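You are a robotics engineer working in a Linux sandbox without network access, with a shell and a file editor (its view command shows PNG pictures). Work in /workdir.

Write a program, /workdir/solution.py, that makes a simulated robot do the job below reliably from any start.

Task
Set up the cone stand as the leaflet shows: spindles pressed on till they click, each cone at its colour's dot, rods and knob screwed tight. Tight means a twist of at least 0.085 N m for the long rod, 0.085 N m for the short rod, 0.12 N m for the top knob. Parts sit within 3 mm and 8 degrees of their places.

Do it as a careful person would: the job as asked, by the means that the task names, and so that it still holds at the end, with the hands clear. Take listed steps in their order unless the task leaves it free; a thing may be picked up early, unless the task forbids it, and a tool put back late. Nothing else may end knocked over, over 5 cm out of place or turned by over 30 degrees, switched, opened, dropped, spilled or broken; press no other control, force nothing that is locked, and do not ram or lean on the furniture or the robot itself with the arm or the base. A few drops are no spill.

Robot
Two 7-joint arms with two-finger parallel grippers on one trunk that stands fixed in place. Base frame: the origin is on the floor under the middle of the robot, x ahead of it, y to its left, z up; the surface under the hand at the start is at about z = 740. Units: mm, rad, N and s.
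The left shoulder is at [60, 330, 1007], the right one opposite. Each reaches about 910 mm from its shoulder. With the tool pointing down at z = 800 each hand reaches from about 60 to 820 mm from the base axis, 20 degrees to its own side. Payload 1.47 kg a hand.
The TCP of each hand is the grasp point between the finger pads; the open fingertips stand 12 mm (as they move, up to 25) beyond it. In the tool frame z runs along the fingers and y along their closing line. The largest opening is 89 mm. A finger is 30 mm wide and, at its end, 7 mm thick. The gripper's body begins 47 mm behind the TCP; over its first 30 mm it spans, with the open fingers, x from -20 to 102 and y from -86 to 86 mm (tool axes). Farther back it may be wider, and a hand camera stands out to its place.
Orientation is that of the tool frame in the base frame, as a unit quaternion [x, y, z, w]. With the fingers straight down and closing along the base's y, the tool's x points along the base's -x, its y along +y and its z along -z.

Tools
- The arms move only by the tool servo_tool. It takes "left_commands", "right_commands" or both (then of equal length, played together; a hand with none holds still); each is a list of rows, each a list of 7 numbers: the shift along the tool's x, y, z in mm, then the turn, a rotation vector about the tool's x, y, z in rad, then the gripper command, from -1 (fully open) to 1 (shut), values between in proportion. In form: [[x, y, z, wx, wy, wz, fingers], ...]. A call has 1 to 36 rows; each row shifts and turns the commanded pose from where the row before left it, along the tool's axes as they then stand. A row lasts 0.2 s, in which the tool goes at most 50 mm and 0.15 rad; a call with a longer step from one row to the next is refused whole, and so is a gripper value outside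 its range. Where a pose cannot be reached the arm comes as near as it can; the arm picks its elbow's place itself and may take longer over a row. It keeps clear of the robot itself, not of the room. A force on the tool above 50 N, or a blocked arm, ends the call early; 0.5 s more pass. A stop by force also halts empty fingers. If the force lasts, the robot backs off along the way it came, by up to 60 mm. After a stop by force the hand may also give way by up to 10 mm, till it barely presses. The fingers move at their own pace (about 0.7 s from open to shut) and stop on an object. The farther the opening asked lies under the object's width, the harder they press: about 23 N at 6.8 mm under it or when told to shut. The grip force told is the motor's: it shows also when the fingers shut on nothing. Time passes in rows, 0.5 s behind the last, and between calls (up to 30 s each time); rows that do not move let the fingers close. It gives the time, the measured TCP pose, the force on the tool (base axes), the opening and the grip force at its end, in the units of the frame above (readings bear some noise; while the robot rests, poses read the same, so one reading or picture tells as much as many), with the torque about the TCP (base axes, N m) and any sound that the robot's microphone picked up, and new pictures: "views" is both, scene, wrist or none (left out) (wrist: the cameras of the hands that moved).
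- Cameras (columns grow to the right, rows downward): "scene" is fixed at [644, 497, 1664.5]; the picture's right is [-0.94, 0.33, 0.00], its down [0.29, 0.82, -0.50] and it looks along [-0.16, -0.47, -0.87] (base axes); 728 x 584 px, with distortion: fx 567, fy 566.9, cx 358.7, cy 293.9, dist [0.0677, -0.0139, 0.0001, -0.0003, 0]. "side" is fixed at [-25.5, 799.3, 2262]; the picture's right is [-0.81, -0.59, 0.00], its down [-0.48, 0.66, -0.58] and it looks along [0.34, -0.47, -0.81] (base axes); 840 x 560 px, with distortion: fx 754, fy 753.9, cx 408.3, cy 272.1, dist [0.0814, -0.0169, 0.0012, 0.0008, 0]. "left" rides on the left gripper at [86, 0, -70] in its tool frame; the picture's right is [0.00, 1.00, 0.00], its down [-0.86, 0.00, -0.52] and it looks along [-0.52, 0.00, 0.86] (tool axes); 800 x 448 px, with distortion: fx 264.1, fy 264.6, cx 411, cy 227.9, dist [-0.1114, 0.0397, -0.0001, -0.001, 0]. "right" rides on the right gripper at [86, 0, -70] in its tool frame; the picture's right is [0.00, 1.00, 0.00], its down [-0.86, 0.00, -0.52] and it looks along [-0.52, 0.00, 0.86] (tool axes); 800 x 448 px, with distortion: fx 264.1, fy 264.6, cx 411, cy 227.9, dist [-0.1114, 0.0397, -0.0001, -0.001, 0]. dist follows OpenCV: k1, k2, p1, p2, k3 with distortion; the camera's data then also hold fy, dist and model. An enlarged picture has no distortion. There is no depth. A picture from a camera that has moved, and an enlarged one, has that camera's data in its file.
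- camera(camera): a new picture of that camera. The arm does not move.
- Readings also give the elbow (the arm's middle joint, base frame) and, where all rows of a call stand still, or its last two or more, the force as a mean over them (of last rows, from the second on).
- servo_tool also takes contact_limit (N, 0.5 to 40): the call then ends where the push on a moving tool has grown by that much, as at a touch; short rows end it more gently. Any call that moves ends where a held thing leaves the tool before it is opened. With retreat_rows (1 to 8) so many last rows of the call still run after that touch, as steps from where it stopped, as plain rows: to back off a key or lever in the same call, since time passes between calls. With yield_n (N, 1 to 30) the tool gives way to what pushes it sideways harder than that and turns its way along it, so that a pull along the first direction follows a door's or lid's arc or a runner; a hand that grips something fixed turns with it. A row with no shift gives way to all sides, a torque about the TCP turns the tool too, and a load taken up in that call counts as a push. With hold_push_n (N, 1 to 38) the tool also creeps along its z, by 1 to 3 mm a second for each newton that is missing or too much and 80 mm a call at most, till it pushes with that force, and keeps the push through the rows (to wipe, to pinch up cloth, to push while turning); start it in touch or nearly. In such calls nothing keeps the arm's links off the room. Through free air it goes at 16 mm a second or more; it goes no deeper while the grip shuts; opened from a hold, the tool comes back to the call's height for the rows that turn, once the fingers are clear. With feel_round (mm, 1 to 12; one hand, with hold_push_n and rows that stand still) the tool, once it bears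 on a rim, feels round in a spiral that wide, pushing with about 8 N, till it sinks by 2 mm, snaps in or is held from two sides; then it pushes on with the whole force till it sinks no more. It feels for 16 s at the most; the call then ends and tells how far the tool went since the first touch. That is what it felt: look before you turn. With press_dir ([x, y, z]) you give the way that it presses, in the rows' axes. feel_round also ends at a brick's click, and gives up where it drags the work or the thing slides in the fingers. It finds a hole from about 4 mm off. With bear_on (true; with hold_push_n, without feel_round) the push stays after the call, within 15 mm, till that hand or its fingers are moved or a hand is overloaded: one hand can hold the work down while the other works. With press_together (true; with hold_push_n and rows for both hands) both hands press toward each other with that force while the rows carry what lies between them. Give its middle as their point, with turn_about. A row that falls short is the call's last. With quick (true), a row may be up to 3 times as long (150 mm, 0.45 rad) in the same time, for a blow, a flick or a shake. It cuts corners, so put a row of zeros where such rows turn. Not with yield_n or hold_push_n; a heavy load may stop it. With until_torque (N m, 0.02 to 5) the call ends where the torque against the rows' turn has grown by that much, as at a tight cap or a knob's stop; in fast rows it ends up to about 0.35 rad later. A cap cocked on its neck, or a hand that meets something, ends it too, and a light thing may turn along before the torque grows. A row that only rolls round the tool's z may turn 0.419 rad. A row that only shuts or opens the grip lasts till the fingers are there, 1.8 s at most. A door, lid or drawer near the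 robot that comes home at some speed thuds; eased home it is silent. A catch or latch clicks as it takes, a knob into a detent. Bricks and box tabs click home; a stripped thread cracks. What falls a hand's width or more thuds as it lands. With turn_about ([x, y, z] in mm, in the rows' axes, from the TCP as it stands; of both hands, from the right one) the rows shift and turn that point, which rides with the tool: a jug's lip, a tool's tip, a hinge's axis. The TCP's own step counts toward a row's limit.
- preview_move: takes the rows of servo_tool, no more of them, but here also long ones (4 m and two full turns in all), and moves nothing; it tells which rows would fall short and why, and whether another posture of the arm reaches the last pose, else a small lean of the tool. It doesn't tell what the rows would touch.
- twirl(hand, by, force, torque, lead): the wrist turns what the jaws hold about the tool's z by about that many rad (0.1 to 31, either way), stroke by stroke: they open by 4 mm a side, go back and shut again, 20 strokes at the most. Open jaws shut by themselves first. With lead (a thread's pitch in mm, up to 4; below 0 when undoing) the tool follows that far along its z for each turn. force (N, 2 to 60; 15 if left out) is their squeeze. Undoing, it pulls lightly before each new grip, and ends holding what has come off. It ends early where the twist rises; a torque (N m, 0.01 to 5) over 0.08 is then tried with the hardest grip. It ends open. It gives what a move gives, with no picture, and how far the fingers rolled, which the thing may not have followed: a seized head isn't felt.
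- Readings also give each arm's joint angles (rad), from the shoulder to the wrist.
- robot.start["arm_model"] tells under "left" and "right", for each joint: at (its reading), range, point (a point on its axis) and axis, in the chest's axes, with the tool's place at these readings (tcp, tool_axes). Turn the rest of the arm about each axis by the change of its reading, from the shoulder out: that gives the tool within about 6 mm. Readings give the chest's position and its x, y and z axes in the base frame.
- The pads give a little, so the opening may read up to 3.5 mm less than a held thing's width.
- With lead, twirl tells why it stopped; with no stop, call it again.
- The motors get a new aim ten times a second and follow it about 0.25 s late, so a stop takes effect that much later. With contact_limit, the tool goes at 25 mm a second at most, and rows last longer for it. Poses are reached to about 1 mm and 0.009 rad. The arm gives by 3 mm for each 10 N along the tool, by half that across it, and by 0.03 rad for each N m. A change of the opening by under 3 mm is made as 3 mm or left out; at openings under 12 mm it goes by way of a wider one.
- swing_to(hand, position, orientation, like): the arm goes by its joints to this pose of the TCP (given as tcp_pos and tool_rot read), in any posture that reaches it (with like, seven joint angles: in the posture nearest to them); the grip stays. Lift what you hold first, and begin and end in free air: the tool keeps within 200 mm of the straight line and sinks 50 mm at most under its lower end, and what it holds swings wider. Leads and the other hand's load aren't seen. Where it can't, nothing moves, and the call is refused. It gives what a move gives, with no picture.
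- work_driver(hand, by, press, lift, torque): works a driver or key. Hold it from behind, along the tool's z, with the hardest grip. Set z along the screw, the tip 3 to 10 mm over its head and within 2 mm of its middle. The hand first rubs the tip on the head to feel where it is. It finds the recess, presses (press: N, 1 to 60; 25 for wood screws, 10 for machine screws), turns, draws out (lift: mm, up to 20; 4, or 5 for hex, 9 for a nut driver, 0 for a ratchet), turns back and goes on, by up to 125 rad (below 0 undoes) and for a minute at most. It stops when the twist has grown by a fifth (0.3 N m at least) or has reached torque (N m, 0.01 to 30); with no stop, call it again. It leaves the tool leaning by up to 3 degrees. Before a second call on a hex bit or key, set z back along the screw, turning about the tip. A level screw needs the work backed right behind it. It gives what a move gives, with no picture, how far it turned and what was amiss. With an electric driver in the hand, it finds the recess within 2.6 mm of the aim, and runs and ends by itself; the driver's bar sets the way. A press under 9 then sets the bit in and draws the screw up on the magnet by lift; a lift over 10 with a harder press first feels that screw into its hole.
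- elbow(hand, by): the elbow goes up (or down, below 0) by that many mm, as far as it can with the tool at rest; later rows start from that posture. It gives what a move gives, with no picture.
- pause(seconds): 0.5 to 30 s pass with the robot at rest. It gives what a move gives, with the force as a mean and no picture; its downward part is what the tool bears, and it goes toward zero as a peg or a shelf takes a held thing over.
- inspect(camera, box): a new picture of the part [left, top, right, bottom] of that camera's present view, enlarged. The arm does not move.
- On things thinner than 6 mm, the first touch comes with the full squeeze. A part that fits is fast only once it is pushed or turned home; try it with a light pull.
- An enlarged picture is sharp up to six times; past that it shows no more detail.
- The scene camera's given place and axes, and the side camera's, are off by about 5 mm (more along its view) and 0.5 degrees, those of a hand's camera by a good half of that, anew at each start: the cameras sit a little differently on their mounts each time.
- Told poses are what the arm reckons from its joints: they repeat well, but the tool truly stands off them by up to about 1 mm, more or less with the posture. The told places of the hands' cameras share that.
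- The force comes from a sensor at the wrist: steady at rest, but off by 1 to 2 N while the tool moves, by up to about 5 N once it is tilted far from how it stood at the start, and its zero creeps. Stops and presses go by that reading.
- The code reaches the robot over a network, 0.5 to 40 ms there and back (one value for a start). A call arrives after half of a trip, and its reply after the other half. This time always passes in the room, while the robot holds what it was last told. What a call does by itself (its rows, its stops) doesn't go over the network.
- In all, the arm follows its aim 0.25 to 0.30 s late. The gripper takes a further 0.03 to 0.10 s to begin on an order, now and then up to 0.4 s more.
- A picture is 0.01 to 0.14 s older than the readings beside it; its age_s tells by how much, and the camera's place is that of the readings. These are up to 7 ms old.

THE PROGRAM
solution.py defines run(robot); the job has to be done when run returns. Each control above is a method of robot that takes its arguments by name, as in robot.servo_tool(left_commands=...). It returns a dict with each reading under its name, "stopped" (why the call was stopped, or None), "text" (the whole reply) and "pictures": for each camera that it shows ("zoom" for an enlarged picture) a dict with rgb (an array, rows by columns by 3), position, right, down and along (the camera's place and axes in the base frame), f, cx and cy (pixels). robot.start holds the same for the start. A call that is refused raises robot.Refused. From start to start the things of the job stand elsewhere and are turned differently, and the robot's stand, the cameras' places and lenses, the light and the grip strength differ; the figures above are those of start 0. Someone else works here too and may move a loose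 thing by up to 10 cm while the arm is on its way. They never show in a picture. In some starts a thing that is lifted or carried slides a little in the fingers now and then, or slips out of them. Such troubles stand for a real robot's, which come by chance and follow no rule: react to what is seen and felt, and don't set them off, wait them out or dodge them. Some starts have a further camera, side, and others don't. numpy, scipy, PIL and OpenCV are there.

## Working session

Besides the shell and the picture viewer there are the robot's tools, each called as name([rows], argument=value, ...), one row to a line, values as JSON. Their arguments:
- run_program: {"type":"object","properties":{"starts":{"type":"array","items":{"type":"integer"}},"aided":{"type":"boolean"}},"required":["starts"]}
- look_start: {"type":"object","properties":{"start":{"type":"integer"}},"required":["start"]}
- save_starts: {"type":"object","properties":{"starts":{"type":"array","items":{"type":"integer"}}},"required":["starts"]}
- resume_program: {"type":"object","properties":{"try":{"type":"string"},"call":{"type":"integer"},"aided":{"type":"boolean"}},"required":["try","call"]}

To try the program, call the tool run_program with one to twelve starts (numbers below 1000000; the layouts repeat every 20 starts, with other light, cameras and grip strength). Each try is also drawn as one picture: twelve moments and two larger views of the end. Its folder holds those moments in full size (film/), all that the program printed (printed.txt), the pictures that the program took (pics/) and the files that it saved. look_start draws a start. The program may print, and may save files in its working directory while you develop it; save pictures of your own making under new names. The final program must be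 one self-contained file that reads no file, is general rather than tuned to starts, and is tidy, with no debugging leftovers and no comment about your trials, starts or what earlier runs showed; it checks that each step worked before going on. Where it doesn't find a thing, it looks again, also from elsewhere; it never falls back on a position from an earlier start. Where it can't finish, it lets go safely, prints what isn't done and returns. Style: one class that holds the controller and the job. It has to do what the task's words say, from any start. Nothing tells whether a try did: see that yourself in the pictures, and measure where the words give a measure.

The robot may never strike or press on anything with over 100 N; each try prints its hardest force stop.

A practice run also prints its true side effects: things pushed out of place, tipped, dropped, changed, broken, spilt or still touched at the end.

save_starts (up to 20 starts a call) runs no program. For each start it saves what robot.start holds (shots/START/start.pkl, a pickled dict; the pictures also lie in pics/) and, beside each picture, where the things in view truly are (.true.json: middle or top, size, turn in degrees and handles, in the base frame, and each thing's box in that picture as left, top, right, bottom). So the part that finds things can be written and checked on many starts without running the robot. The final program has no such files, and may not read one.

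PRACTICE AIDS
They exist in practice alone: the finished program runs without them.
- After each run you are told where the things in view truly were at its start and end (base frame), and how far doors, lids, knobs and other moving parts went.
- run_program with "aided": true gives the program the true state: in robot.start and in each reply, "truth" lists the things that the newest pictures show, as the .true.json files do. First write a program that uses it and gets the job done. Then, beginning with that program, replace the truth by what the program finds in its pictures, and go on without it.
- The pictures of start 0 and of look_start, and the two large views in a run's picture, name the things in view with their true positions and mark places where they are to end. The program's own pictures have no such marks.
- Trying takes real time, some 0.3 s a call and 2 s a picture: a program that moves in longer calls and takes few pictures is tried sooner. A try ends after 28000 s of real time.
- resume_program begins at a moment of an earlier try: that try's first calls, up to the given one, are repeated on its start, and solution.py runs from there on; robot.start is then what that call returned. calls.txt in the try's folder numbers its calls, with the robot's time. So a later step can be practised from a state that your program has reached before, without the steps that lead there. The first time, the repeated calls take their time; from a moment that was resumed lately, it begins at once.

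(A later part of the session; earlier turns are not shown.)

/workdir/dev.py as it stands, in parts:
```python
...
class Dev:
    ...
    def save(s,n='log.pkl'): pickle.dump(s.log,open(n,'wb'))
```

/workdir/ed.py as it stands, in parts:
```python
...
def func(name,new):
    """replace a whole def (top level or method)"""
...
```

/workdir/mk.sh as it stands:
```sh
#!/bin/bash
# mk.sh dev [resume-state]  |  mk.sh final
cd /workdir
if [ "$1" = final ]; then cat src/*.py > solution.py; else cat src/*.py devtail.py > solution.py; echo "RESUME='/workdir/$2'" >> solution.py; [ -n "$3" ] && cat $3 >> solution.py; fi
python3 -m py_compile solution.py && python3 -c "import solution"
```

```bash
cd /workdir; sed -n 331,700p src/d_job.py
```

```text
        self.let_go(hand, thing.width + 16)
        self.shift(hand, UP * 60, step=15)

    def take(self, hand, thing, style, lean):
        """Picks a part up and lifts it off whatever it stands on."""
        self.pick(hand, thing, style, lean)
        on_a_seat = within(moved(self.world.plate, half=PLATE_HALF), thing.foot)
        if not self.lift(hand, max(30, (entry_of(thing.kind) + 12) * on_a_seat)):
            self.withdraw(hand, thing.kind, thing.foot)
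            raise Mishap(f"the {thing.kind} is caught on something")

    def set_aside(self, thing):
        """Moves a part to a free spot. If it was fitted, that is to be done again."""
        world = self.world
        if not any(thing is other for other in world.loose):
            world.plate.parts = tuple(step for step in world.plate.parts if step.name != thing.name)
            world.loose.append(thing)
        _, style, hand = min(((*self.plan_pick(hand, thing, 0), hand) for hand in SIDES), key=lambda option: option[0])
        self.take(hand, thing, style, 0)
        self.put_down(hand)

    def fetch(self, step):
        """Gets a part into a hand that can fit it, by way of the table if need be.

        Gives that hand, or None if earlier steps had to be undone to get at the part.
        """
        cleared = 0
        for _ in range(7):
            plan = self.plan_fetch(step)
            blocker = self.blocker_of(plan.thing) if plan.cramped and cleared < 3 else None
            if blocker:
                self.set_aside(blocker)
                cleared += 1
                continue
            hand = plan.picker
            self.take(hand, plan.thing, plan.style, plan.lean)
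            if self.to_do()[0] is not step:
                self.put_down(hand)
                return None
            if hand != plan.hand and self.holds[hand].covered < np.inf:
                self.hand_over(hand, plan.lean)
                hand = plan.hand
            if self.can_seat(hand, step):
                return hand
            self.put_down(hand)
        raise Mishap(f"no hand can bring the {step.name} to its place")

    # ------------------------------------------------------------ fitting

    def sight_seat(self, hand, step):
        """Brings the held part near its seat. Gives the seat as this hand sees it, and the tool's spin."""
        fit = FITS[step.kind]
        for _ in range(3):
            self.park(OTHER[hand])
            cost, spin = self.plan_seating(hand, self.holds[hand], step)
            if cost == np.inf:
                break
            seat = self.seat_of(step)
            self.travel(hand, *sighting_pose(*upright_pose(self.holds[hand], seat, spin), entry_of(step.kind)))
            if has_slid(self.look_at(hand, self.in_hand(hand)), self.holds[hand]):
                raise Mishap(f"the {step.kind} slid in the fingers")
            mate = part(fit.mate, seat + UP * (fit.mate_seat - fit.seat))
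            mate.cover = [self.in_hand(hand)] + [thing for thing in parts_on(self.world.plate)
                                                 if thing.kind != mate.kind and apart(thing.foot, seat) < 80]
            view = self.look_at(hand, mate, 12)
            seen = settle([view], best_fit([view], [mate], grid(6, 0.8), 0.8), 0)
            if seen.score > (0.35 if norm(seen.foot - mate.foot) < 2 else 0.45):
                error = (seen.foot - mate.foot) * [1, 1, 0]
                self.world.plate = moved(self.world.plate, foot=self.world.plate.foot + error / 2)
                return seat + error, spin
            self.find_plate(OTHER[hand])
        raise Mishap(f"the place for the {step.name} isn't found")

    def rise_over(self, hand, seat):
        return self.in_hand(hand).foot[2] - seat[2]

    def push(self, hand, force):
        """Pushes straight down, against the arm's sideways give, till a click or some force; then eases off."""
        start, rest = self.pose(hand)[0], np.array(self.now[hand + "_ft_force"])
        sent = start
        for _ in range(36):
            load = self.now[hand + "_ft_force"] - rest
            if self.clicked or load[2] > force:
                break
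            step = (start + 0.25 * load - self.pose(hand)[0]) * [0.8, 0.8, 0] - 1.5 * UP
            sent = sent + step
            self.shift(hand, step)
        self.shift(hand, self.pose(hand)[0] - sent)
        self.aim[hand] = self.pose(hand)

    def feel_round(self, hand, force, rows):
        down = -self.pose(hand)[1][2]
        self.servo(hand, self.still(hand, rows), hold_push_n=force, feel_round=4, press_dir=down.tolist())

    def press_home(self, hand):
        """Presses a spindle on till it clicks; feels round for the stud if it doesn't."""
        self.push(hand, 24)
        if not self.clicked:
            self.feel_round(hand, 20, 6)
        if not self.clicked:
            self.push(hand, 36)

    def twist(self, hand):
        return -float(self.pose(hand)[1][:, 2] @ self.now[hand + "_ft_torque"])

    def tighten(self, hand, twist, zero):
        """Turns on in small steps till the part takes a twist, slips or turns freely. Gives the greatest twist."""
        twists = [0.0]
        while self.roll(hand) < 2.95 and max(twists) < twist and len(twists) < (25 if max(twists[-2:]) > 0.035 else 5):
            self.servo(hand, [[0, 0, 0, 0, 0, 0.05, 1.0]] + self.still(hand, 1))
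            twists.append(self.twist(hand) - zero)
        return max(twists)

    def roll_to(self, hand, roll, step, **options):
        """Rolls the wrist to about some angle. Gives whether it was stopped on the way."""
        count = int(np.clip(abs(roll - self.roll(hand)) / step, 1, 36))
        row = [0, 0, 0, 0, 0, float(np.copysign(step, roll - self.roll(hand))), self.jaws[hand]]
        return bool(self.servo(hand, [row] * count, **options)["stopped"])

    def screw_tight(self, hand, seat, least, aim):
        """Turns the held part stroke by stroke till it takes a twist; leaves the fingers open."""
        width, zero, stalls = self.holds[hand].width, self.twist(hand), 0
        self.holds[hand] = None
        for _ in range(18):
            stopped = self.roll_to(hand, 2.5, 0.15, hold_push_n=3, until_torque=0.06)
            reached = self.tighten(hand, aim, zero) if stopped else 0.0
            height, cut_short = self.pose(hand)[0][2] + 0.3, reached < aim and self.roll(hand) > 2.9
            self.set_jaws(hand, width + 10)
            reached, zero = reached + zero - self.twist(hand), self.twist(hand)
            if reached >= least and not cut_short:
                return True
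            stalls += reached > 0.06
            self.roll_to(hand, -2.9 if stalls < 3 else -1.0, 0.4)
            axes = self.pose(hand)[1]
            self.move_exactly(hand, np.r_[seat[:2], height], swing(axes[:, 2], -UP) @ axes)
            if stalls == 3:
                return self.twirl_tight(hand, least)
            self.set_jaws(hand, 0)
            if abs(self.opening(hand) - width) > 3:
                break
        return False

    def twirl_tight(self, hand, twist):
        """Finishes with the hardest grip where the fingers' usual one slips."""
        reply = self.call("twirl", hand=hand, by=3.0, force=40, torque=twist + 0.01, lead=1.0)
        self.aim[hand] = self.pose(hand)
        self.jaws[hand] = 1 - 2 * self.opening(hand) / FULL_OPENING
        return "torque asked" in (reply["stopped"] or "")

    def lower(self, hand, seat, enough):
        """Lowers the held part till it bears on something. Gives whether it got within some height of its seat."""
        return self.feel_along(hand, self.pose(hand)[0] - UP * (self.rise_over(hand, seat) + 3), enough + 3)

    def slip_on(self, hand, step):
        """Gets the held part onto what it goes on, feeling round where it meets a rim. Gives the seat.

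        A part that stays too high is lifted off for another try; if it won't come off, it has caught on already.
        """
        entry = entry_of(step.kind)
        enough = entry + 2 if step.kind == "spindle" else entry - 2 if FITS[step.kind].twist else SEATED
        for _ in range(3):
            seat, spin = self.sight_seat(hand, step)
            position, axes = upright_pose(self.holds[hand], seat, spin)
            self.move_exactly(hand, position + UP * (entry + 14), axes)
            if self.lower(hand, seat, enough):
                return seat
            self.feel_round(hand, 8, 3)
            if self.rise_over(hand, seat) <= enough or self.lower(hand, seat, enough):
                return seat
            if not self.lift(hand, entry + 20 - self.rise_over(hand, seat)):
                return seat
        raise Mishap(f"the {step.name} won't go on")

    def withdraw(self, hand, kind, seat):
        self.let_go(hand, GRIPS[kind].room)
        height = seat[2] + SHAPES[kind].length + 30 + tip_length(GRIPS[kind].width)
        for _ in range(2):
            if self.pose(hand)[0][2] < height - 3:
                self.shift(hand, UP * (height - self.pose(hand)[0][2]), step=12)

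    def fasten(self, hand, step, seat):
        """Screws or presses the held part home and lets go. A spindle may click only as the fingers free it."""
        twist, tight = FITS[step.kind].twist, False
        if twist:
            tight = self.screw_tight(hand, seat, *twist)
        else:
            self.press_home(hand)
        self.withdraw(hand, step.kind, seat)
        if not (tight if twist else self.clicked):
            raise Mishap(f"the {step.name} isn't fast")

    def leave_seated(self, hand, step, seat):
        """Lets go of a part that only rests on its seat and looks at it.

        A cone has play and the ring turns freely, so these are set again where they are a little off.
        """
        hold, axes, thing = self.holds[hand], self.aim[hand][1], self.seated(step, seat)
        for tries_left in (2, 1, 0):
            if step.kind == "cone" or tries_left < 2:
                self.shift(hand, UP * 3)
                self.move_exactly(hand, seat + UP * 3 - axes @ hold.foot, axes)
                self.lower(hand, seat, SEATED)
            self.withdraw(hand, step.kind, seat)
            seen = settle([self.look_at(hand, thing)], thing, 0)
            off, askew = apart(seen.foot, seat), self.turn_to_place(step, seen.spoke)
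            if seen.score < SURE[step.kind] - 0.25 or off > 6:
                break
            most_off, most_askew = (1.1, 2.5 * DEG) if tries_left else (2.4, 7 * DEG)
            if abs(askew) < most_askew and (step.kind != "cone" or off < most_off):
                return
            if tries_left:
                grip = moved(top_grasp(seen, 0, 0), position=seen.foot - axes @ hold.foot, axes=axes)
                self.close_on(hand, seen, grip, UP)
                hold, axes = self.holds[hand], turn(UP * askew) @ axes
        raise Mishap(f"the {step.name} doesn't sit right")

    def fit(self, step, resting):
        """Fits one part. `resting` is that part if it already rests on or over its seat."""
        seat, fastened = self.seat_of(step), step.kind == "spindle" or FITS[step.kind].twist
        straight = resting is not None and resting.axis[2] > PLUMB
        home = straight and norm(resting.foot - seat) < 2.8 and (self.clicked or not fastened)
        if straight and fastened and not home:
            plan = self.plan_fetch(step)
            self.pick(plan.hand, plan.thing, plan.style, plan.lean)
            self.fasten(plan.hand, step, self.in_hand(plan.hand).foot)
        elif not home:
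            hand = self.fetch(step)
            if hand is None:
                return
            (self.fasten if fastened else self.leave_seated)(hand, step, self.slip_on(hand, step))
        self.world.loose = [thing for thing in self.world.loose if thing is not resting]
        self.world.plate.parts += (step,)
        self.clicked = False

    def empty_hands(self):
        for hand in SIDES:
            if self.holds[hand]:
                self.put_down(hand)

    def recover(self, step):
        """Empties the hands and takes a fresh look at everything. Gives the step's part if it is on its seat."""
        self.empty_hands()
        self.world.loose.append(self.seated(step, self.seat_of(step)))
        self.find_plate("right")
        resting = self.find_on_seat(step)
        self.survey(step.kind, resting)
        return resting

    # ------------------------------------------------------------ the job

    def list_steps(self, colours):
        """The parts in the leaflet's order, each at its place on the plate; the farthest corners come first."""
        corners = sorted(zip(CORNERS, colours), key=lambda pair: -on_plate(self.world.plate, pair[0]) @ [1, -0.3, 0])
        front = unit(sum(corner for corner, colour in corners if colour in ("yellow", "red")))
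        steps = []
        for kind, fit in FITS.items():
            if kind in AT_CORNERS:
                steps += [part(kind, corner * STUD_OFFSET + UP * fit.seat, name=f"{kind} for the {colour} corner",
                               colour=colour if kind == "cone" else None) for corner, colour in corners]
            else:
                steps.append(part(kind, UP * fit.seat, name=kind, spoke=front * (kind == "ring")))
        return steps

    def get_ready(self):
        self.find_plate("left")
        self.steps = self.list_steps(self.dot_colours(self.calibrate("left") + self.calibrate("right")))
        self.survey()

    def work(self):
        """Goes through the steps; after a mishap it looks afresh and tries the step again."""
        mishaps = 0
        for _ in range(70):
            try:
                if not self.steps:
                    self.get_ready()
                else:
                    step = self.to_do()[0]
                    self.fit(step, self.recover(step) if mishaps else None)
                mishaps = 0
            except (Mishap, self.robot.Refused, ValueError) as mishap:
                print(f"Trouble: {mishap}.")
                mishaps += 1
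            if mishaps == 7 or (self.steps and not self.to_do()):
                break

    def check_stand(self):
        """Looks once more at a finished stand; outer parts that don't show at their places count as not done."""
        if not self.steps or self.to_do():
            return
        self.find_plate("right")
        plate, views = self.world.plate, []
        centre = plate.foot + 90 * UP
        for hand, side in SIDES.items():
            self.go_to_see(hand, centre, centre + [-70, 70 * side, 270])
            views.append(self.look(hand, stacked(centre + 100 * CORNERS, (-90, 90)), 0))
        outer = [thing for thing in parts_on(plate) if thing.kind in ("cone", "ring", "knob")]
        fits = [(thing, settle(views, thing, 0)) for thing in outer]
        wrong = [thing.name for thing, seen in fits if seen.score < 0.45 or norm(seen.foot - thing.foot) > 4]
        plate.parts = tuple(step for step in plate.parts if step.name not in wrong)

    def run(self):
        self.work()
        for action in (self.empty_hands, self.check_stand, partial(self.park, "left"), partial(self.park, "right")):
            try:
                action()
            except (Mishap, self.robot.Refused) as mishap:
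                print(f"Trouble: {mishap}.")
        undone = [step.name for step in self.to_do()] if self.steps else ["the whole job"]
        print(f"Not done: {', '.join(undone)}." if undone else "The cone stand is set up.")


def run(robot):
    ConeStand(robot).run()
```

```bash
cd /workdir; ./mk.sh final; cat > chk.py <<'E'
import ast,builtins,sys,re
src=open('solution.py').read(); t=ast.parse(src)
defs=[n.name for n in ast.walk(t) if isinstance(n,(ast.FunctionDef,ast.ClassDef))]
for n in t.body:
    if isinstance(n,ast.Assign):
        for x in n.targets:
            for y in ast.walk(x):
                if isinstance(y,ast.Name): defs.append(y.id)
    if isinstance(n,(ast.Import,ast.ImportFrom)):
        defs+= [a.asname or a.name for a in n.names]
for d in set(defs):
    if len(re.findall(r'\b'+re.escape(d)+r'\b',src))<2: print('unused',d)
import symtable,solution
def walk(s,path):
    for y in s.get_symbols():
        if y.is_global() and y.is_referenced() and not hasattr(solution,y.get_name()) and not hasattr(builtins,y.get_name()): print('undefined',path,y.get_name())
        if s.get_type()=='function' and y.is_local() and not y.is_referenced() and not y.get_name().startswith(('_','.')):
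            def used(c):
                return any(z.get_name()==y.get_name() and z.is_free() for z in c.get_symbols())
            if not any(used(c) for c in s.get_children()): print('unused local',path,y.get_name())
    for c in s.get_children(): walk(c,path+'.'+c.get_name())
walk(symtable.symtable(src,'solution.py','exec'),'')
meth={m for m in dir(solution.ConeStand)}
for m in set(re.findall(r'self\.(\w+)\(',src)):
    if m not in meth: print('no method',m)
# arity check
import inspect
for n in ast.walk(t):
    if isinstance(n,ast.Call):
        f=None;skip=0
        if isinstance(n.func,ast.Name) and inspect.isfunction(getattr(solution,n.func.id,None)) and getattr(solution,n.func.id).__module__=='solution': f=getattr(solution,n.func.id)
        elif isinstance(n.func,ast.Attribute) and isinstance(n.func.value,ast.Name) and n.func.value.id=='self' and hasattr(solution.ConeStand,n.func.attr): f=getattr(solution.ConeStand,n.func.attr);skip=1
        if f and not any(isinstance(a,ast.Starred) for a in n.args) and not any(k.arg is None for k in n.keywords):
            try: inspect.signature(f).bind(*[0]*(len(n.args)+skip),**{k.arg:0 for k in n.keywords})
            except TypeError as e: print('arity',n.lineno,f.__name__,e)
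E
python3 chk.py; cat t23.py | head -50; cat devtail.py
```

```text
unused __init__
undefined  kind
undefined  profile
unused local .build_shape normals
unused local .build_shape h
unused local .plate_contour rim
unused local .edge_strengths clear
unused local .edge_maps disc
unused local .best_fit tolerance
unused local .search_plate plate
unused local .seen_dots view
unused local .mounting_error.misfit places
unused local .top_view strip
unused local .regions points
unused local .regions smallest
unused local .find_trays_and_leaflet centre
unused local .find_trays_and_leaflet yaw
unused local .skin heights
unused local .rating thing
unused local .rating tolerance
unused local .candidates guess
unused local .tilted centre
unused local .stacked shifts
unused local .settle rgb
unused local .hand_surface shares
unused local .routes halfway
unused local .grasp_styles floor
unused local .grasp_styles cost_of
unused local .ConeStand.still self
unused local .ConeStand.still hand
unused local .ConeStand.obstacles but
unused local .ConeStand.plan_route line
unused local .ConeStand.go_to_see target
unused local .ConeStand.go_to_see eye
unused local .ConeStand.go_to_see yaw
unused local .ConeStand.dot_colours views
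unused local .ConeStand.dot_colours rgb
unused local .ConeStand.dot_colours place
unused local .ConeStand.plan_handover lean
unused local .ConeStand.plan_handover tips
unused local .ConeStand.plan_handover body
unused local .ConeStand.plan_put_down level
unused local .ConeStand.plan_put_down cost
"""offline survey: t23.py module run snapshot-after lost"""
import sys,pickle,time,glob,re,importlib,numpy as np
S=importlib.import_module(sys.argv[1])
for arg in sys.argv[2:]:
    run,start,lost=arg.split(':'); start=int(start); lost=lost or None
    st=min(n for n in [int(f.split('/')[-1][:-4]) for f in glob.glob(f'runs/{run}/st/*.pkl')] if n>start)
    d=pickle.load(open(f'runs/{run}/st/{st}.pkl','rb')); c=S.ConeStand.__new__(S.ConeStand); c.__dict__.update(d); views=[]
    for f in sorted(glob.glob(f'runs/{run}/v/[0-9]*.pkl')):
        hand,pic,op,fix,white,hold,truth,n=pickle.load(open(f,'rb'))
        if start<n<=st: pic['rgb']=S.cv2.imdecode(pic['rgb'],1); views.append(c.view_of(hand,pic,op,fix))
    if hasattr(S,'blot_out'):
        for v in views:
            for t in S.parts_on(c.world.plate):
                if S.SHAPES[t.kind].length>60: S.blot_out(v,S.surface(t))
    t=time.time(); old=c.world.loose
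    c.world.trays,c.world.walls=S.find_trays_and_leaflet(views,c.world.plate)
    done=[p.name for p in c.world.plate.parts]
    L=S.find_parts(views,c.world,[],{k:sum(s.kind==k and s.name not in done for s in c.steps) for k in S.SURE},lost)
    new=[x for x in L if not any(o.kind==x.kind and np.linalg.norm(o.foot-x.foot)<2.5 for o in old)]; gone=[x for x in old if not any(o.kind==x.kind and np.linalg.norm(o.foot-x.foot)<2.5 for o in L)]
    fmt=lambda T:[(x.kind,x.foot.round().tolist(),x.axis.round(2).tolist(),round(x.score,2)) for x in T]
    print(arg,len(views),'trays',len(c.world.trays),'%.0fs'%(time.time()-t),len(L),'new',fmt(new),'gone',fmt(gone),flush=True)


import pickle,time,zlib,traceback,sys,os
np.set_printoptions(precision=1,suppress=True,linewidth=200)
_settle=settle; _slid=has_slid; LIMIT=999; DROP=None; AGAIN=False
class Stop(Exception): pass
class Dev(ConeStand):
    def __init__(s,robot):
        s.n=0; s.f=open('log.txt','w'); s.views=0; os.makedirs('v',exist_ok=True); os.makedirs('st',exist_ok=True); s.truth=None; s.t0=time.time(); s.count=0; s.again=False
        s.rng=np.random.default_rng(zlib.crc32(str(robot.start['left_joint angles']).encode())); s.dropped=set(); s.drop_in=None
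        if robot.start['clock']>0:
            s.robot=robot; s.__dict__.update(min((pickle.load(open('/workdir/runs/'+f.replace('/workdir/','').replace('runs/','').replace(':','/st/')+('' if f.endswith('pkl') else '.pkl'),'rb')) for f in RESUME.split(',')),key=lambda d:sum(np.linalg.norm(d['aim'][h][0]-robot.start[h+'_tcp_pos']) for h in SIDES))); s.now=dict(robot.start); s.clicked=False; s.again=s.again or AGAIN
            if not hasattr(s.world,'easel'): s.world.easel=np.vstack([easel_points(w,740) for w in s.world.walls])
            s.steps=[p for p in s.world.plate.parts if p.name not in [t.name for t in s.steps]]+s.steps
            for k in ('pegs','blocked'): vars(s.world).setdefault(k,[])
            for t in s.world.loose+list(s.world.plate.parts)+s.steps+[s.world.plate]+s.world.mistaken: vars(t).setdefault('shown',WHOLE); vars(t).setdefault('play',0.)
        else: super().__init__(robot)
        global settle,has_slid
        def logged(views,thing,play,hinge=None):
            r=_settle(views,thing,play,hinge)
            if len(views)<3 and hasattr(views[0],'id'):
                s.log('  settle',thing.kind,[v.id for v in views],'play',play,'d',r.foot-thing.foot,'axis',np.round(r.axis,2).tolist(),'score %.2f'%r.score,r.colour or '')
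                pickle.dump(([v.id for v in views],thing,r,play),open(f'v/fit{views[-1].id:03d}.pkl','wb'))
            return r
        settle=logged
    def log(s,*a): print(*a,file=s.f,flush=True)
    def call(s,tool,**k):
        try: r=super().call(tool,**k)
        except s.robot.Refused as e: s.log('REFUSED',tool,str(e)[:200]); raise
        s.n+=1
        if 'truth' in r and tool in('inspect','camera'): s.truth=r['truth']
        for h in [h for h in SIDES if h+'_commands' in k or k.get('hand')==h]:
            ex=[l[:200 if tool=='twirl' else 48] for l in r['text'].split('\n') if l and not l.startswith(('left_','right_','clock','chest')) and 'joints allow' not in l]
            opt=[f'{a[:4]}={b}' for a,b in k.items() if a in('contact_limit','hold_push_n','feel_round','until_torque')]
            s.log(s.n,tool[:5],h[0],r[h+'_tcp_pos'],'F',r[h+'_ft_force'],'Tz',r[h+'_ft_torque'][2],'o',r[h+'_opening'],'j',np.round(r[h+'_joint angles'],1).tolist() if tool=='swing_to' else r[h+'_joint angles'][6],'t',round(r['clock']),*opt,*ex)
        return r
    def view_of(s,hand,picture,opening,fix):
        v=super().view_of(hand,picture,opening,fix); s.views+=1; v.id=s.views
        pic=dict(picture); pic['rgb']=cv2.imencode('.png',picture['rgb'])[1]
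        pickle.dump((hand,pic,opening,fix,s.white[hand],s.holds[hand],s.truth,s.n),open(f'v/{v.id:03d}.pkl','wb'))
        hold=s.holds[hand]
        if hold and s.truth:
            th=carried(hold,v.position,v.axes); T=[e for e in s.truth if hold.kind in e['name'].split()[-1] and np.linalg.norm(middle(th)-e['centre'])<40]
            for e in T: s.log('  HOLD',v.id,hold.kind,'true-believed (tool)',v.axes.T@(e['centre']-middle(th)),'tilt',e['tilt'],round(angle(th.axis,UP)/DEG))
        return v
    def snapshot(s,again):
        pickle.dump({**{k:getattr(s,k) for k in 'lens fix white jaws aim holds world steps n views'.split()},'again':again},open(f'st/{s.n}.pkl','wb'))
    def fit(s,step,resting):
        if s.again: s.again=False; raise Mishap('resumed')
        if step.name!=getattr(s,'last',None): s.count+=1; s.last=step.name
        if s.count>LIMIT: raise Stop
        s.snapshot(False); s.log('=====',s.n,step.name,'real %.0f'%(time.time()-s.t0),'RESTING %s'%(resting.foot-s.seat_of(step)) if resting else '')
        try: super().fit(step,resting)
        except ValueError: s.log('!!!!! MISHAP',traceback.format_exc()); raise
    def sight_seat(s,hand,step):
        if DROP and DROP(s,step) and step.name not in s.dropped: s.dropped.add(step.name); s.drop_in=int(s.rng.integers(0,3))
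        try: return super().sight_seat(hand,step)
        finally: s.drop_in=None
    def swing_arm(s,hand,stop):
        if s.drop_in is not None and s.holds[hand]:
            s.drop_in-=1
            if s.drop_in<0:
                s.drop_in=None; p,A=s.pose(hand); d=A.T@(stop[0]-p); n=int(np.linalg.norm(d)/25)+1; k=int(s.rng.integers(0,n)); j=s.jaws[hand]; o=1-2*(s.opening(hand)+7)/FULL_OPENING
                s.log('  FORCED DROP',s.holds[hand].kind); s.call('servo_tool',views='none',**{hand+'_commands':[[*map(float,d/n),0,0,0,j if i<k else o] for i in range(n)]}); s.aim[hand]=s.pose(hand)
                s.servo(hand,s.still(hand,1))
        super().swing_arm(hand,stop)
    def plan_fetch(s,step):
        p=super().plan_fetch(step); s.log('  plan',p.picker,p.hand,p.thing.foot,np.round(p.thing.axis,2).tolist(),'cost %.1f'%p.cost,{k:round(float(v),2) for k,v in (p.style.keywords.items() if p.style else ())},'lean',round(p.lean/DEG),'CRAMPED'*bool(p.cramped)); return p
    def survey(s,*a):
        s.log('===== survey',s.n); super().survey(*a); s.log('  plate',s.world.plate.foot,'%.3f'%s.world.plate.yaw,'trays',len(s.world.trays),'walls',len(s.world.walls))
        for t in s.world.loose: s.log('   ',t.kind,t.colour or '',t.foot,np.round(t.axis,2).tolist(),'%.2f'%t.score,t.play or '')
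    def recover(s,step):
        s.snapshot(True); s.log('===== recover',s.n)
        try: return super().recover(step)
        except ValueError: s.log('!!!!! MISHAP',traceback.format_exc()); raise
    def plan_route(s,h,p,A):
        r=super().plan_route(h,p,A)
        if r[1]>2: s.log('  SHORTFALL %.1f'%r[1],h,s.pose(h)[0],p)
        return r
    def set_aside(s,t): s.log('  set_aside',t.kind,t.colour or '',t.foot); super().set_aside(t)
    def put_down(s,h): s.log('  put_down'); super().put_down(h)
    def lower(s,h,seat,e): r=super().lower(h,seat,e); s.log('  rise %.1f'%s.rise_over(h,seat), 'xy',(s.in_hand(h).foot-seat)[:2]); return r
_init=Mishap.__init__
def run(robot):
    d=Dev(robot)
    Mishap.__init__=lambda e,*a:(d.log('!!!!! MISHAP',d.n,*a),_init(e,*a))[1]
    try: d.run()
    except Stop: pass
    except Exception: print(traceback.format_exc()[-700:])
    print('calls',d.n,'views',d.views,'real %.0f'%(time.time()-d.t0))
```

```bash
cd /workdir; export OMP_NUM_THREADS=1; (timeout 550 python3 t23.py solution 028_start1:0: 034_start22:0: 028_start13:1101:cone > o0.txt 2>&1 &  timeout 550 python3 t23.py sol_035 028_start1:0: 034_start22:0: 028_start13:1101:cone > o1.txt 2>&1; wait); cut -c1-170 o0.txt | head -40; echo; diff o0.txt o1.txt | cut -c1-170 | head -30
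```

```text
028_start1:0: 41 trays 2 36s 20 new [('spindle', [471.0, 303.0, 752.0], [0.78, 0.62, 0.02], 0.56), ('spindle', [413.0, 220.0, 758.0], [0.92, 0.34, -0.19], 0.53)] gone [('
034_start22:0: 41 trays 2 36s 20 new [] gone []
028_start13:1101:cone 26 trays 2 96s 4 new [('cone', [479.0, -105.0, 749.0], [-0.0, 0.36, 0.93], 0.95)] gone []

1c1
< 028_start1:0: 41 trays 2 36s 20 new [('spindle', [471.0, 303.0, 752.0], [0.78, 0.62, 0.02], 0.56), ('spindle', [413.0, 220.0, 758.0], [0.92, 0.34, -0.19], 0.53)] gone [
---
> 028_start1:0: 41 trays 2 35s 20 new [('spindle', [471.0, 303.0, 752.0], [0.78, 0.62, 0.02], 0.56), ('spindle', [413.0, 220.0, 758.0], [0.92, 0.34, -0.19], 0.53)] gone [
3c3
< 028_start13:1101:cone 26 trays 2 96s 4 new [('cone', [479.0, -105.0, 749.0], [-0.0, 0.36, 0.93], 0.95)] gone []
---
> 028_start13:1101:cone 26 trays 2 94s 4 new [('cone', [479.0, -105.0, 749.0], [-0.0, 0.36, 0.93], 0.95)] gone []
```

```bash
cd /workdir; head -1 o0.txt; ls runs | tail -20; du -sh runs; df -h /workdir | tail -1
```

```text
028_start1:0: 41 trays 2 36s 20 new [('spindle', [471.0, 303.0, 752.0], [0.78, 0.62, 0.02], 0.56), ('spindle', [413.0, 220.0, 758.0], [0.92, 0.34, -0.19], 0.53)] gone [('spindle', [413.0, 223.0, 756.0], [0.95, 0.3, -0.12], 0.58), ('spindle', [474.0, 300.0, 755.0], [0.73, 0.68, -0.05], 0.58)]
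028_start1
028_start11
028_start13
028_start17
028_start3
028_start4
028_start7
029_start1
030_start3
031_start13
032_start14
033_start14
034_start22
034_start26
034_start29
034_start30
034_start35
034_start36
034_start38
035_start38
9.8G	runs
/dev/vda        252G   12G   70G  14% /
```

run_program(starts=[40,41,42,43,44,45], aided=false)

```text
start 40: the program ran to its end; ended at 1473 s after 1075 calls; force stops 0; side effects: none; picture: runs/036_start40/film.png
truly, at the start (base frame, mm): cone stand base middle [599.0, -34.0, 752.0], turned -95.0 degrees; cone pad middle [455.0, 362.0, 750.0], turned -90.0 degrees; cone holder middle [546.0, 343.0, 763.0], turned -60.0 degrees; yellow thread cone middle [594.0, -368.0, 793.0], turned -83.0 degrees; cone pad middle [455.0, 284.0, 750.0], turned -90.0 degrees; cone holder middle [527.0, 237.0, 763.0], turned 81.0 degrees; red thread cone middle [702.0, -190.0, 787.0], turned 34.0 degrees; cone pad middle [455.0, 206.0, 750.0], turned -90.0 degrees; cone holder middle [716.0, 301.0, 757.0], turned -12.0 degrees; green thread cone middle [614.0, -452.0, 793.0], turned 95.0 degrees; cone pad middle [455.0, 128.0, 750.0], turned -90.0 degrees; cone holder middle [562.0, 114.0, 763.0], turned 15.0 degrees; blue thread cone middle [819.0, -307.0, 787.0], turned 77.0 degrees; thread guide ring middle [454.0, -416.0, 755.0], turned -83.0 degrees; cone spindle middle [605.0, 362.0, 775.0], turned -90.0 degrees; cone spindle middle [635.0, 233.0, 753.0], turned -164.0 degrees
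truly, at the end (base frame, mm): cone stand base middle [599.0, -34.0, 752.0], turned -95.0 degrees; cone pad middle [554.0, 19.0, 758.0], turned 150.0 degrees; cone holder middle [547.0, -79.0, 783.0], turned -97.0 degrees; yellow thread cone middle [555.0, 19.0, 810.0], turned -73.0 degrees; cone pad middle [652.0, 11.0, 758.0], turned -119.0 degrees; cone holder middle [653.0, 11.0, 783.0], turned 61.0 degrees; red thread cone middle [548.0, -79.0, 810.0], turned 34.0 degrees; cone pad middle [644.0, -87.0, 758.0], turned -70.0 degrees; cone holder middle [555.0, 19.0, 783.0], turned -74.0 degrees; green thread cone middle [653.0, 10.0, 810.0], turned 24.0 degrees; cone pad middle [546.0, -79.0, 758.0], turned -150.0 degrees; cone holder middle [644.0, -87.0, 783.0], turned -3.0 degrees; blue thread cone middle [643.0, -86.0, 810.0], turned 137.0 degrees; thread guide ring middle [599.0, -33.0, 920.0], turned -95.0 degrees; cone spindle middle [652.0, 11.0, 783.0], turned -108.0 degrees; cone spindle middle [554.0, 19.0, 783.0], turned 116.0 degrees
The cone stand is set up.

start 41: the program ran to its end; ended at 1490 s after 1095 calls; force stops 0; side effects: none; picture: runs/036_start41/film.png
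truly, at the start (base frame, mm): cone stand base middle [504.0, -31.0, 752.0], turned -93.0 degrees; cone pad middle [354.0, 370.0, 750.0], turned -90.0 degrees; cone holder middle [446.0, 389.0, 763.0], turned -126.0 degrees; yellow thread cone middle [534.0, -364.0, 793.0], turned -82.0 degrees; cone pad middle [354.0, 292.0, 750.0], turned -90.0 degrees; cone holder middle [598.0, 275.0, 757.0], turned -140.0 degrees; red thread cone middle [514.0, -209.0, 793.0], turned -82.0 degrees; cone pad middle [336.0, 207.0, 750.0], turned 85.0 degrees; cone holder middle [611.0, 187.0, 757.0], turned 45.0 degrees; green thread cone middle [545.0, -441.0, 793.0], turned -82.0 degrees; cone pad middle [354.0, 136.0, 750.0], turned -90.0 degrees; cone holder middle [445.0, 153.0, 763.0], turned 100.0 degrees; blue thread cone middle [524.0, -286.0, 793.0], turned -82.0 degrees; thread guide ring middle [395.0, -413.0, 755.0], turned -82.0 degrees; cone spindle middle [521.0, 375.0, 752.0], turned 0.0 degrees; cone spindle middle [492.0, 322.0, 752.0], turned 109.0 degrees
truly, at the end (base frame, mm): cone stand base middle [502.0, -31.0, 752.0], turned -92.0 degrees; cone pad middle [455.0, 20.0, 758.0], turned 139.0 degrees; cone holder middle [454.0, 20.0, 783.0], turned -176.0 degrees; yellow thread cone middle [455.0, 20.0, 810.0], turned -72.0 degrees; cone pad middle [549.0, -82.0, 758.0], turned -129.0 degrees; cone holder middle [553.0, 15.0, 783.0], turned -161.0 degrees; red thread cone middle [452.0, -79.0, 810.0], turned -82.0 degrees; cone pad middle [553.0, 16.0, 758.0], turned 115.0 degrees; cone holder middle [451.0, -79.0, 783.0], turned 25.0 degrees; green thread cone middle [553.0, 15.0, 810.0], turned -152.0 degrees; cone pad middle [452.0, -78.0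, 758.0], turned -149.0 degrees; cone holder middle [549.0, -82.0, 783.0], turned 78.0 degrees; blue thread cone middle [550.0, -81.0, 810.0], turned 7.0 degrees; thread guide ring middle [502.0, -31.0, 920.0], turned -93.0 degrees; cone spindle middle [455.0, 20.0, 783.0], turned 120.0 degrees; cone spindle middle [553.0, 16.0, 783.0], turned 116.0 degrees
The cone stand is set up.

start 42: the program ran to its end; ended at 1633 s after 1186 calls; force stops 0; side effects: none; picture: runs/036_start42/film.png
truly, at the start (base frame, mm): cone stand base middle [597.0, -41.0, 752.0], turned -95.0 degrees; cone pad middle [455.0, 362.0, 750.0], turned -90.0 degrees; cone holder middle [535.0, 362.0, 763.0], turned -90.0 degrees; yellow thread cone middle [605.0, -338.0, 793.0], turned -18.0 degrees; cone pad middle [455.0, 284.0, 750.0], turned -90.0 degrees; cone holder middle [564.0, 307.0, 763.0], turned -171.0 degrees; red thread cone middle [571.0, -211.0, 793.0], turned 40.0 degrees; cone pad middle [455.0, 206.0, 750.0], turned -90.0 degrees; cone holder middle [701.0, 209.0, 757.0], turned 9.0 degrees; green thread cone middle [617.0, -432.0, 793.0], turned -90.0 degrees; cone pad middle [455.0, 128.0, 750.0], turned -90.0 degrees; cone holder middle [521.0, 151.0, 763.0], turned -35.0 degrees; blue thread cone middle [706.0, -220.0, 787.0], turned -30.0 degrees; thread guide ring middle [472.0, -385.0, 755.0], turned -90.0 degrees; cone spindle middle [605.0, 362.0, 775.0], turned -90.0 degrees; cone spindle middle [637.0, 254.0, 754.0], turned 12.0 degrees
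truly, at the end (base frame, mm): cone stand base middle [596.0, -42.0, 752.0], turned -95.0 degrees; cone pad middle [551.0, 12.0, 758.0], turned 150.0 degrees; cone holder middle [552.0, 12.0, 783.0], turned -123.0 degrees; yellow thread cone middle [552.0, 12.0, 810.0], turned -7.0 degrees; cone pad middle [650.0, 3.0, 758.0], turned -120.0 degrees; cone holder middle [543.0, -85.0, 783.0], turned 158.0 degrees; red thread cone middle [543.0, -86.0, 810.0], turned 110.0 degrees; cone pad middle [641.0, -94.0, 758.0], turned -69.0 degrees; cone holder middle [650.0, 3.0, 783.0], turned -13.0 degrees; green thread cone middle [650.0, 4.0, 810.0], turned -160.0 degrees; cone pad middle [543.0, -87.0, 758.0], turned -150.0 degrees; cone holder middle [641.0, -94.0, 783.0], turned -61.0 degrees; blue thread cone middle [640.0, -94.0, 810.0], turned 29.0 degrees; thread guide ring middle [597.0, -41.0, 920.0], turned -94.0 degrees; cone spindle middle [649.0, 3.0, 783.0], turned -119.0 degrees; cone spindle middle [552.0, 12.0, 783.0], turned 122.0 degrees
Trouble: the holder isn't where it was.
The cone stand is set up.

start 43: the program ran to its end; ended at 1852 s after 1399 calls; force stops 0; side effects: none; picture: runs/036_start43/film.png
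truly, at the start (base frame, mm): cone stand base middle [603.0, 75.0, 752.0], turned -89.0 degrees; cone pad middle [445.0, 470.0, 750.0], turned -90.0 degrees; cone holder middle [508.0, 456.0, 763.0], turned 23.0 degrees; yellow thread cone middle [576.0, -261.0, 793.0], turned -98.0 degrees; cone pad middle [445.0, 392.0, 750.0], turned -90.0 degrees; cone holder middle [520.0, 290.0, 763.0], turned 165.0 degrees; red thread cone middle [694.0, -84.0, 787.0], turned 32.0 degrees; cone pad middle [445.0, 314.0, 750.0], turned -90.0 degrees; cone holder middle [608.0, 356.0, 763.0], turned -17.0 degrees; green thread cone middle [566.0, -338.0, 793.0], turned -98.0 degrees; cone pad middle [444.0, 236.0, 750.0], turned -90.0 degrees; cone holder middle [509.0, 216.0, 763.0], turned 157.0 degrees; blue thread cone middle [758.0, -251.0, 787.0], turned -78.0 degrees; thread guide ring middle [428.0, -272.0, 755.0], turned -98.0 degrees; cone spindle middle [555.0, 477.0, 752.0], turned -49.0 degrees; cone spindle middle [614.0, 426.0, 752.0], turned -40.0 degrees
truly, at the end (base frame, mm): cone stand base middle [603.0, 75.0, 752.0], turned -89.0 degrees; cone pad middle [553.0, 123.0, 758.0], turned 160.0 degrees; cone holder middle [651.0, 126.0, 783.0], turned -4.0 degrees; yellow thread cone middle [554.0, 123.0, 810.0], turned -115.0 degrees; cone pad middle [654.0, 27.0, 758.0], turned -120.0 degrees; cone holder middle [553.0, 123.0, 783.0], turned 145.0 degrees; red thread cone middle [555.0, 25.0, 810.0], turned 23.0 degrees; cone pad middle [650.0, 125.0, 758.0], turned -110.0 degrees; cone holder middle [653.0, 27.0, 783.0], turned -47.0 degrees; green thread cone middle [650.0, 126.0, 810.0], turned 176.0 degrees; cone pad middle [555.0, 24.0, 758.0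], turned -108.0 degrees; cone holder middle [555.0, 25.0, 783.0], turned 136.0 degrees; blue thread cone middle [653.0, 27.0, 810.0], turned -18.0 degrees; thread guide ring middle [603.0, 75.0, 920.0], turned -89.0 degrees; cone spindle middle [651.0, 125.0, 783.0], turned 118.0 degrees; cone spindle middle [553.0, 123.0, 783.0], turned 118.0 degrees
Trouble: the pad isn't where it was.
Trouble: the ring slipped out of the fingers.
The cone stand is set up.

start 44: the program ran to its end; ended at 1661 s after 1184 calls; force stops 0; side effects: none; picture: runs/036_start44/film.png
truly, at the start (base frame, mm): cone stand base middle [507.0, 65.0, 752.0], turned -90.0 degrees; cone pad middle [355.0, 462.0, 750.0], turned -90.0 degrees; cone holder middle [435.0, 462.0, 763.0], turned -90.0 degrees; yellow thread cone middle [502.0, -266.0, 793.0], turned -91.0 degrees; cone pad middle [355.0, 384.0, 750.0], turned -90.0 degrees; cone holder middle [590.0, 379.0, 757.0], turned 30.0 degrees; red thread cone middle [505.0, -110.0, 793.0], turned -91.0 degrees; cone pad middle [355.0, 306.0, 750.0], turned -90.0 degrees; cone holder middle [456.0, 310.0, 763.0], turned 83.0 degrees; green thread cone middle [501.0, -344.0, 793.0], turned -91.0 degrees; cone pad middle [355.0, 228.0, 750.0], turned -90.0 degrees; cone holder middle [423.0, 209.0, 763.0], turned 162.0 degrees; blue thread cone middle [643.0, -160.0, 787.0], turned 129.0 degrees; thread guide ring middle [356.0, -308.0, 755.0], turned -116.0 degrees; cone spindle middle [505.0, 462.0, 775.0], turned -90.0 degrees; cone spindle middle [435.0, 372.0, 752.0], turned 85.0 degrees
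truly, at the end (base frame, mm): cone stand base middle [507.0, 65.0, 752.0], turned -90.0 degrees; cone pad middle [458.0, 114.0, 758.0], turned 150.0 degrees; cone holder middle [458.0, 17.0, 783.0], turned -149.0 degrees; yellow thread cone middle [458.0, 116.0, 810.0], turned -111.0 degrees; cone pad middle [556.0, 16.0, 758.0], turned -120.0 degrees; cone holder middle [555.0, 16.0, 783.0], turned -11.0 degrees; red thread cone middle [457.0, 18.0, 810.0], turned -111.0 degrees; cone pad middle [556.0, 114.0, 758.0], turned -110.0 degrees; cone holder middle [458.0, 115.0, 783.0], turned 53.0 degrees; green thread cone middle [556.0, 115.0, 810.0], turned -170.0 degrees; cone pad middle [458.0, 17.0, 758.0], turned -128.0 degrees; cone holder middle [555.0, 115.0, 783.0], turned 142.0 degrees; blue thread cone middle [556.0, 16.0, 810.0], turned -152.0 degrees; thread guide ring middle [507.0, 65.0, 920.0], turned -90.0 degrees; cone spindle middle [556.0, 16.0, 783.0], turned -139.0 degrees; cone spindle middle [458.0, 114.0, 783.0], turned 154.0 degrees
Trouble: the pad isn't where it was.
The cone stand is set up.

start 45: the program ran to its end; ended at 1776 s after 1308 calls; force stops 0; side effects: none; picture: runs/036_start45/film.png
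truly, at the start (base frame, mm): cone stand base middle [508.0, 6.0, 752.0], turned -90.0 degrees; cone pad middle [332.0, 422.0, 750.0], turned -94.0 degrees; cone holder middle [412.0, 416.0, 763.0], turned -94.0 degrees; yellow thread cone middle [517.0, -304.0, 793.0], turned -90.0 degrees; cone pad middle [327.0, 344.0, 750.0], turned -94.0 degrees; cone holder middle [580.0, 377.0, 757.0], turned -138.0 degrees; red thread cone middle [622.0, -175.0, 787.0], turned -23.0 degrees; cone pad middle [321.0, 266.0, 750.0], turned -94.0 degrees; cone holder middle [398.0, 334.0, 763.0], turned -8.0 degrees; green thread cone middle [517.0, -382.0, 793.0], turned -90.0 degrees; cone pad middle [305.0, 186.0, 750.0], turned 54.0 degrees; cone holder middle [382.0, 200.0, 763.0], turned -53.0 degrees; blue thread cone middle [495.0, -231.0, 793.0], turned 5.0 degrees; thread guide ring middle [393.0, -348.0, 755.0], turned 80.0 degrees; cone spindle middle [482.0, 411.0, 775.0], turned -94.0 degrees; cone spindle middle [621.0, 299.0, 746.0], turned 91.0 degrees
truly, at the end (base frame, mm): cone stand base middle [508.0, 5.0, 752.0], turned -90.0 degrees; cone pad middle [459.0, -43.0, 758.0], turned 25.0 degrees; cone holder middle [460.0, -44.0, 783.0], turned -144.0 degrees; yellow thread cone middle [460.0, 55.0, 810.0], turned -100.0 degrees; cone pad middle [556.0, 55.0, 758.0], turned -129.0 degrees; cone holder middle [556.0, 54.0, 783.0], turned -180.0 degrees; red thread cone middle [460.0, -44.0, 810.0], turned -33.0 degrees; cone pad middle [557.0, -43.0, 758.0], turned -117.0 degrees; cone holder middle [459.0, 54.0, 783.0], turned -45.0 degrees; green thread cone middle [556.0, 55.0, 810.0], turned -180.0 degrees; cone pad middle [458.0, 54.0, 758.0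], turned 94.0 degrees; cone holder middle [557.0, -43.0, 783.0], turned -85.0 degrees; blue thread cone middle [557.0, -43.0, 810.0], turned 95.0 degrees; thread guide ring middle [508.0, 6.0, 920.0], turned 150.0 degrees; cone spindle middle [556.0, 55.0, 783.0], turned -134.0 degrees; cone spindle middle [459.0, -44.0, 783.0], turned 124.0 degrees
Trouble: the spindle slipped out of the fingers.
Trouble: the fingers missed the pad.
The cone stand is set up.
```

```bash
cd /workdir; cp solution.py sol_036.py; cp -r src src_036; ls runs/036_start43 runs/036_start43/film; head -5 runs/036_start43/calls.txt; cat runs/036_start43/printed.txt; ls runs/036_start43/pics | tail -8
```

```text
runs/036_start43:
calls.txt
film
film.png
pics
printed.txt
solution.py

runs/036_start43/film:
00_0s.png
01_47s.png
02_92s.png
03_183s.png
04_283s.png
05_431s.png
06_621s.png
07_789s.png
08_975s.png
09_1264s.png
10_1555s.png
11_1852s.png
1 1.9 s swing_to
2 3.7 s swing_to
3 5.3 s swing_to
4 6.3 s pause
5 7.9 s swing_to
Trouble: the pad isn't where it was.
Trouble: the ring slipped out of the fingers.
The cone stand is set up.
842_zoom.json
842_zoom.png
929_zoom.json
929_zoom.png
939_zoom.json
939_zoom.png
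940_zoom.json
940_zoom.png
```

View /workdir/runs/036_start43/film.png

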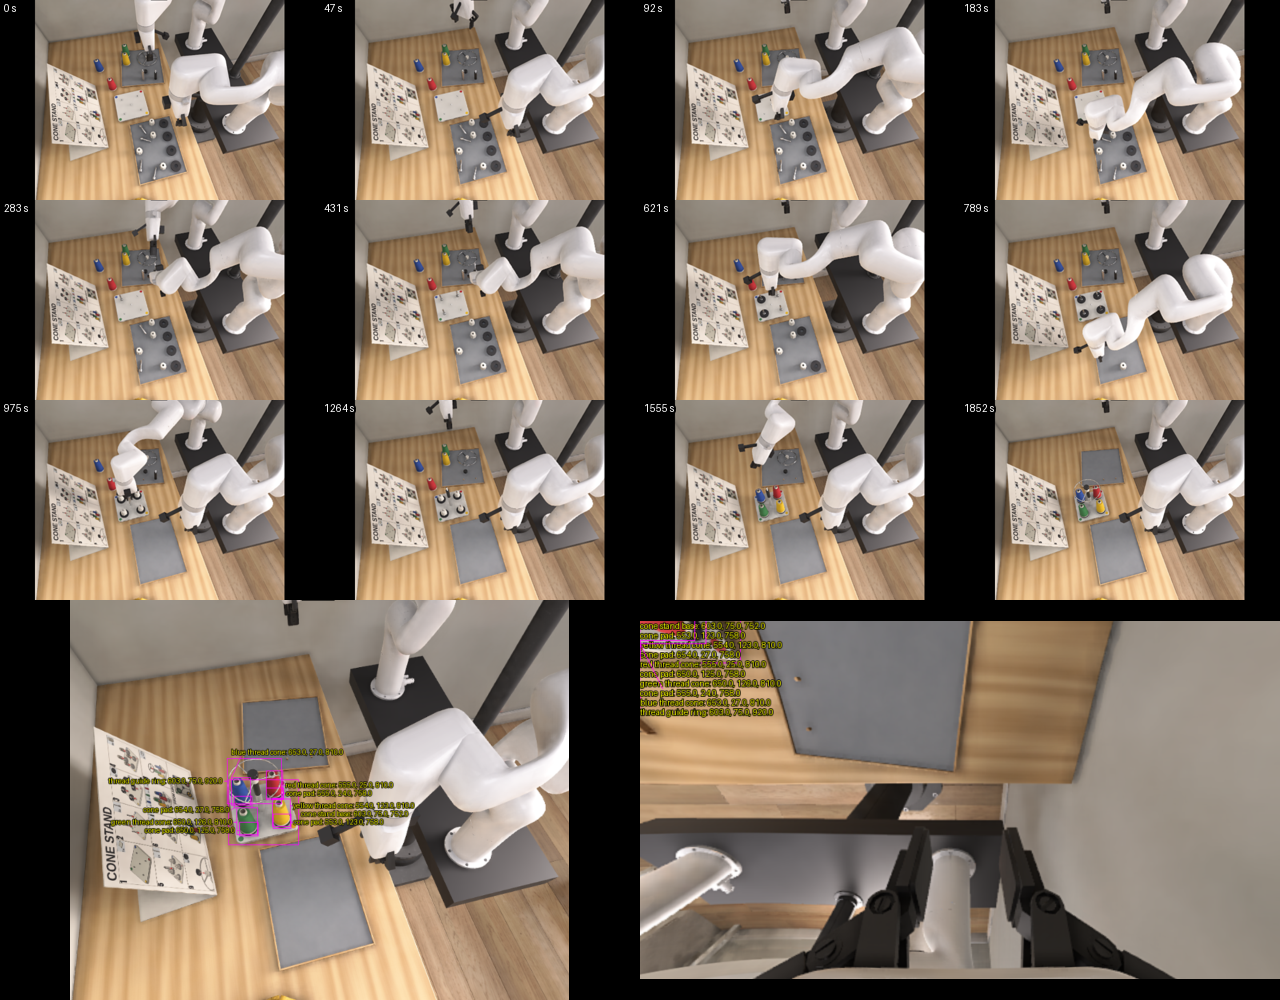

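```bash
cd /workdir; cat > meas.py <<'E'
import numpy as np,sys
# base x,y,yaw ; yellow, red, green, blue ; ring x,y,yaw
D={40:(599,-34,-95,555,19,548,-79,653,10,643,-86,599,-33,-95),
41:(502,-31,-92,455,20,452,-79,553,15,550,-81,502,-31,-93),
42:(596,-42,-95,552,12,543,-86,650,4,640,-94,597,-41,-94),
43:(603,75,-89,554,123,555,25,650,126,653,27,603,75,-89),
44:(507,65,-90,458,116,457,18,556,115,556,16,507,65,-90),
45:(508,5,-90,460,55,460,-44,556,55,557,-43,508,6,150)}
exec(open('meas_more.py').read())
for k,d in D.items():
    a=np.radians(d[2]+90); R=np.array([[np.cos(a),-np.sin(a)],[np.sin(a),np.cos(a)]])
    e=[np.linalg.norm(np.array(d[3+2*i:5+2*i])-d[:2]-R@np.array(c)*49.2) for i,c in enumerate([(-1,1),(-1,-1),(1,1),(1,-1)])]
    print(k,np.round(e,1),'ring',round(np.hypot(d[11]-d[0],d[12]-d[1]),1),(d[13]-d[2]+60)%120-60)
E
touch meas_more.py; python3 meas.py
cat > last.py <<'E'
import sys,glob,re
from PIL import Image
runs=sys.argv[1:]; W,H=400,224; im=Image.new('RGB',(W*4,H*((len(runs)+1)//2)))
for i,r in enumerate(runs):
    f=sorted(glob.glob(f'runs/{r}/pics/*_zoom.png'),key=lambda f:int(re.findall(r'(\d+)_zoom',f)[0]))[-2:]
    for j,g in enumerate(f): im.paste(Image.open(g).resize((W,H)),((i%2*2+j)*W,i//2*H))
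im.save('pics/a.png')
E
python3 last.py 036_start4{0,1,2,3,4,5}
```

```text
40 [0.8 2.3 1.  1.5] ring 1.0 0
41 [0.5 1.  1.5 1. ] ring 0.0 -1
42 [1.  0.8 1.5 1.5] ring 1.4 1
43 [1.1 0.3 1.6 0.3] ring 0.0 0
44 [1.8 2.3 0.8 0.3] ring 0.0 0
45 [1.4 1.2 1.4 1.2] ring 1.0 0
```

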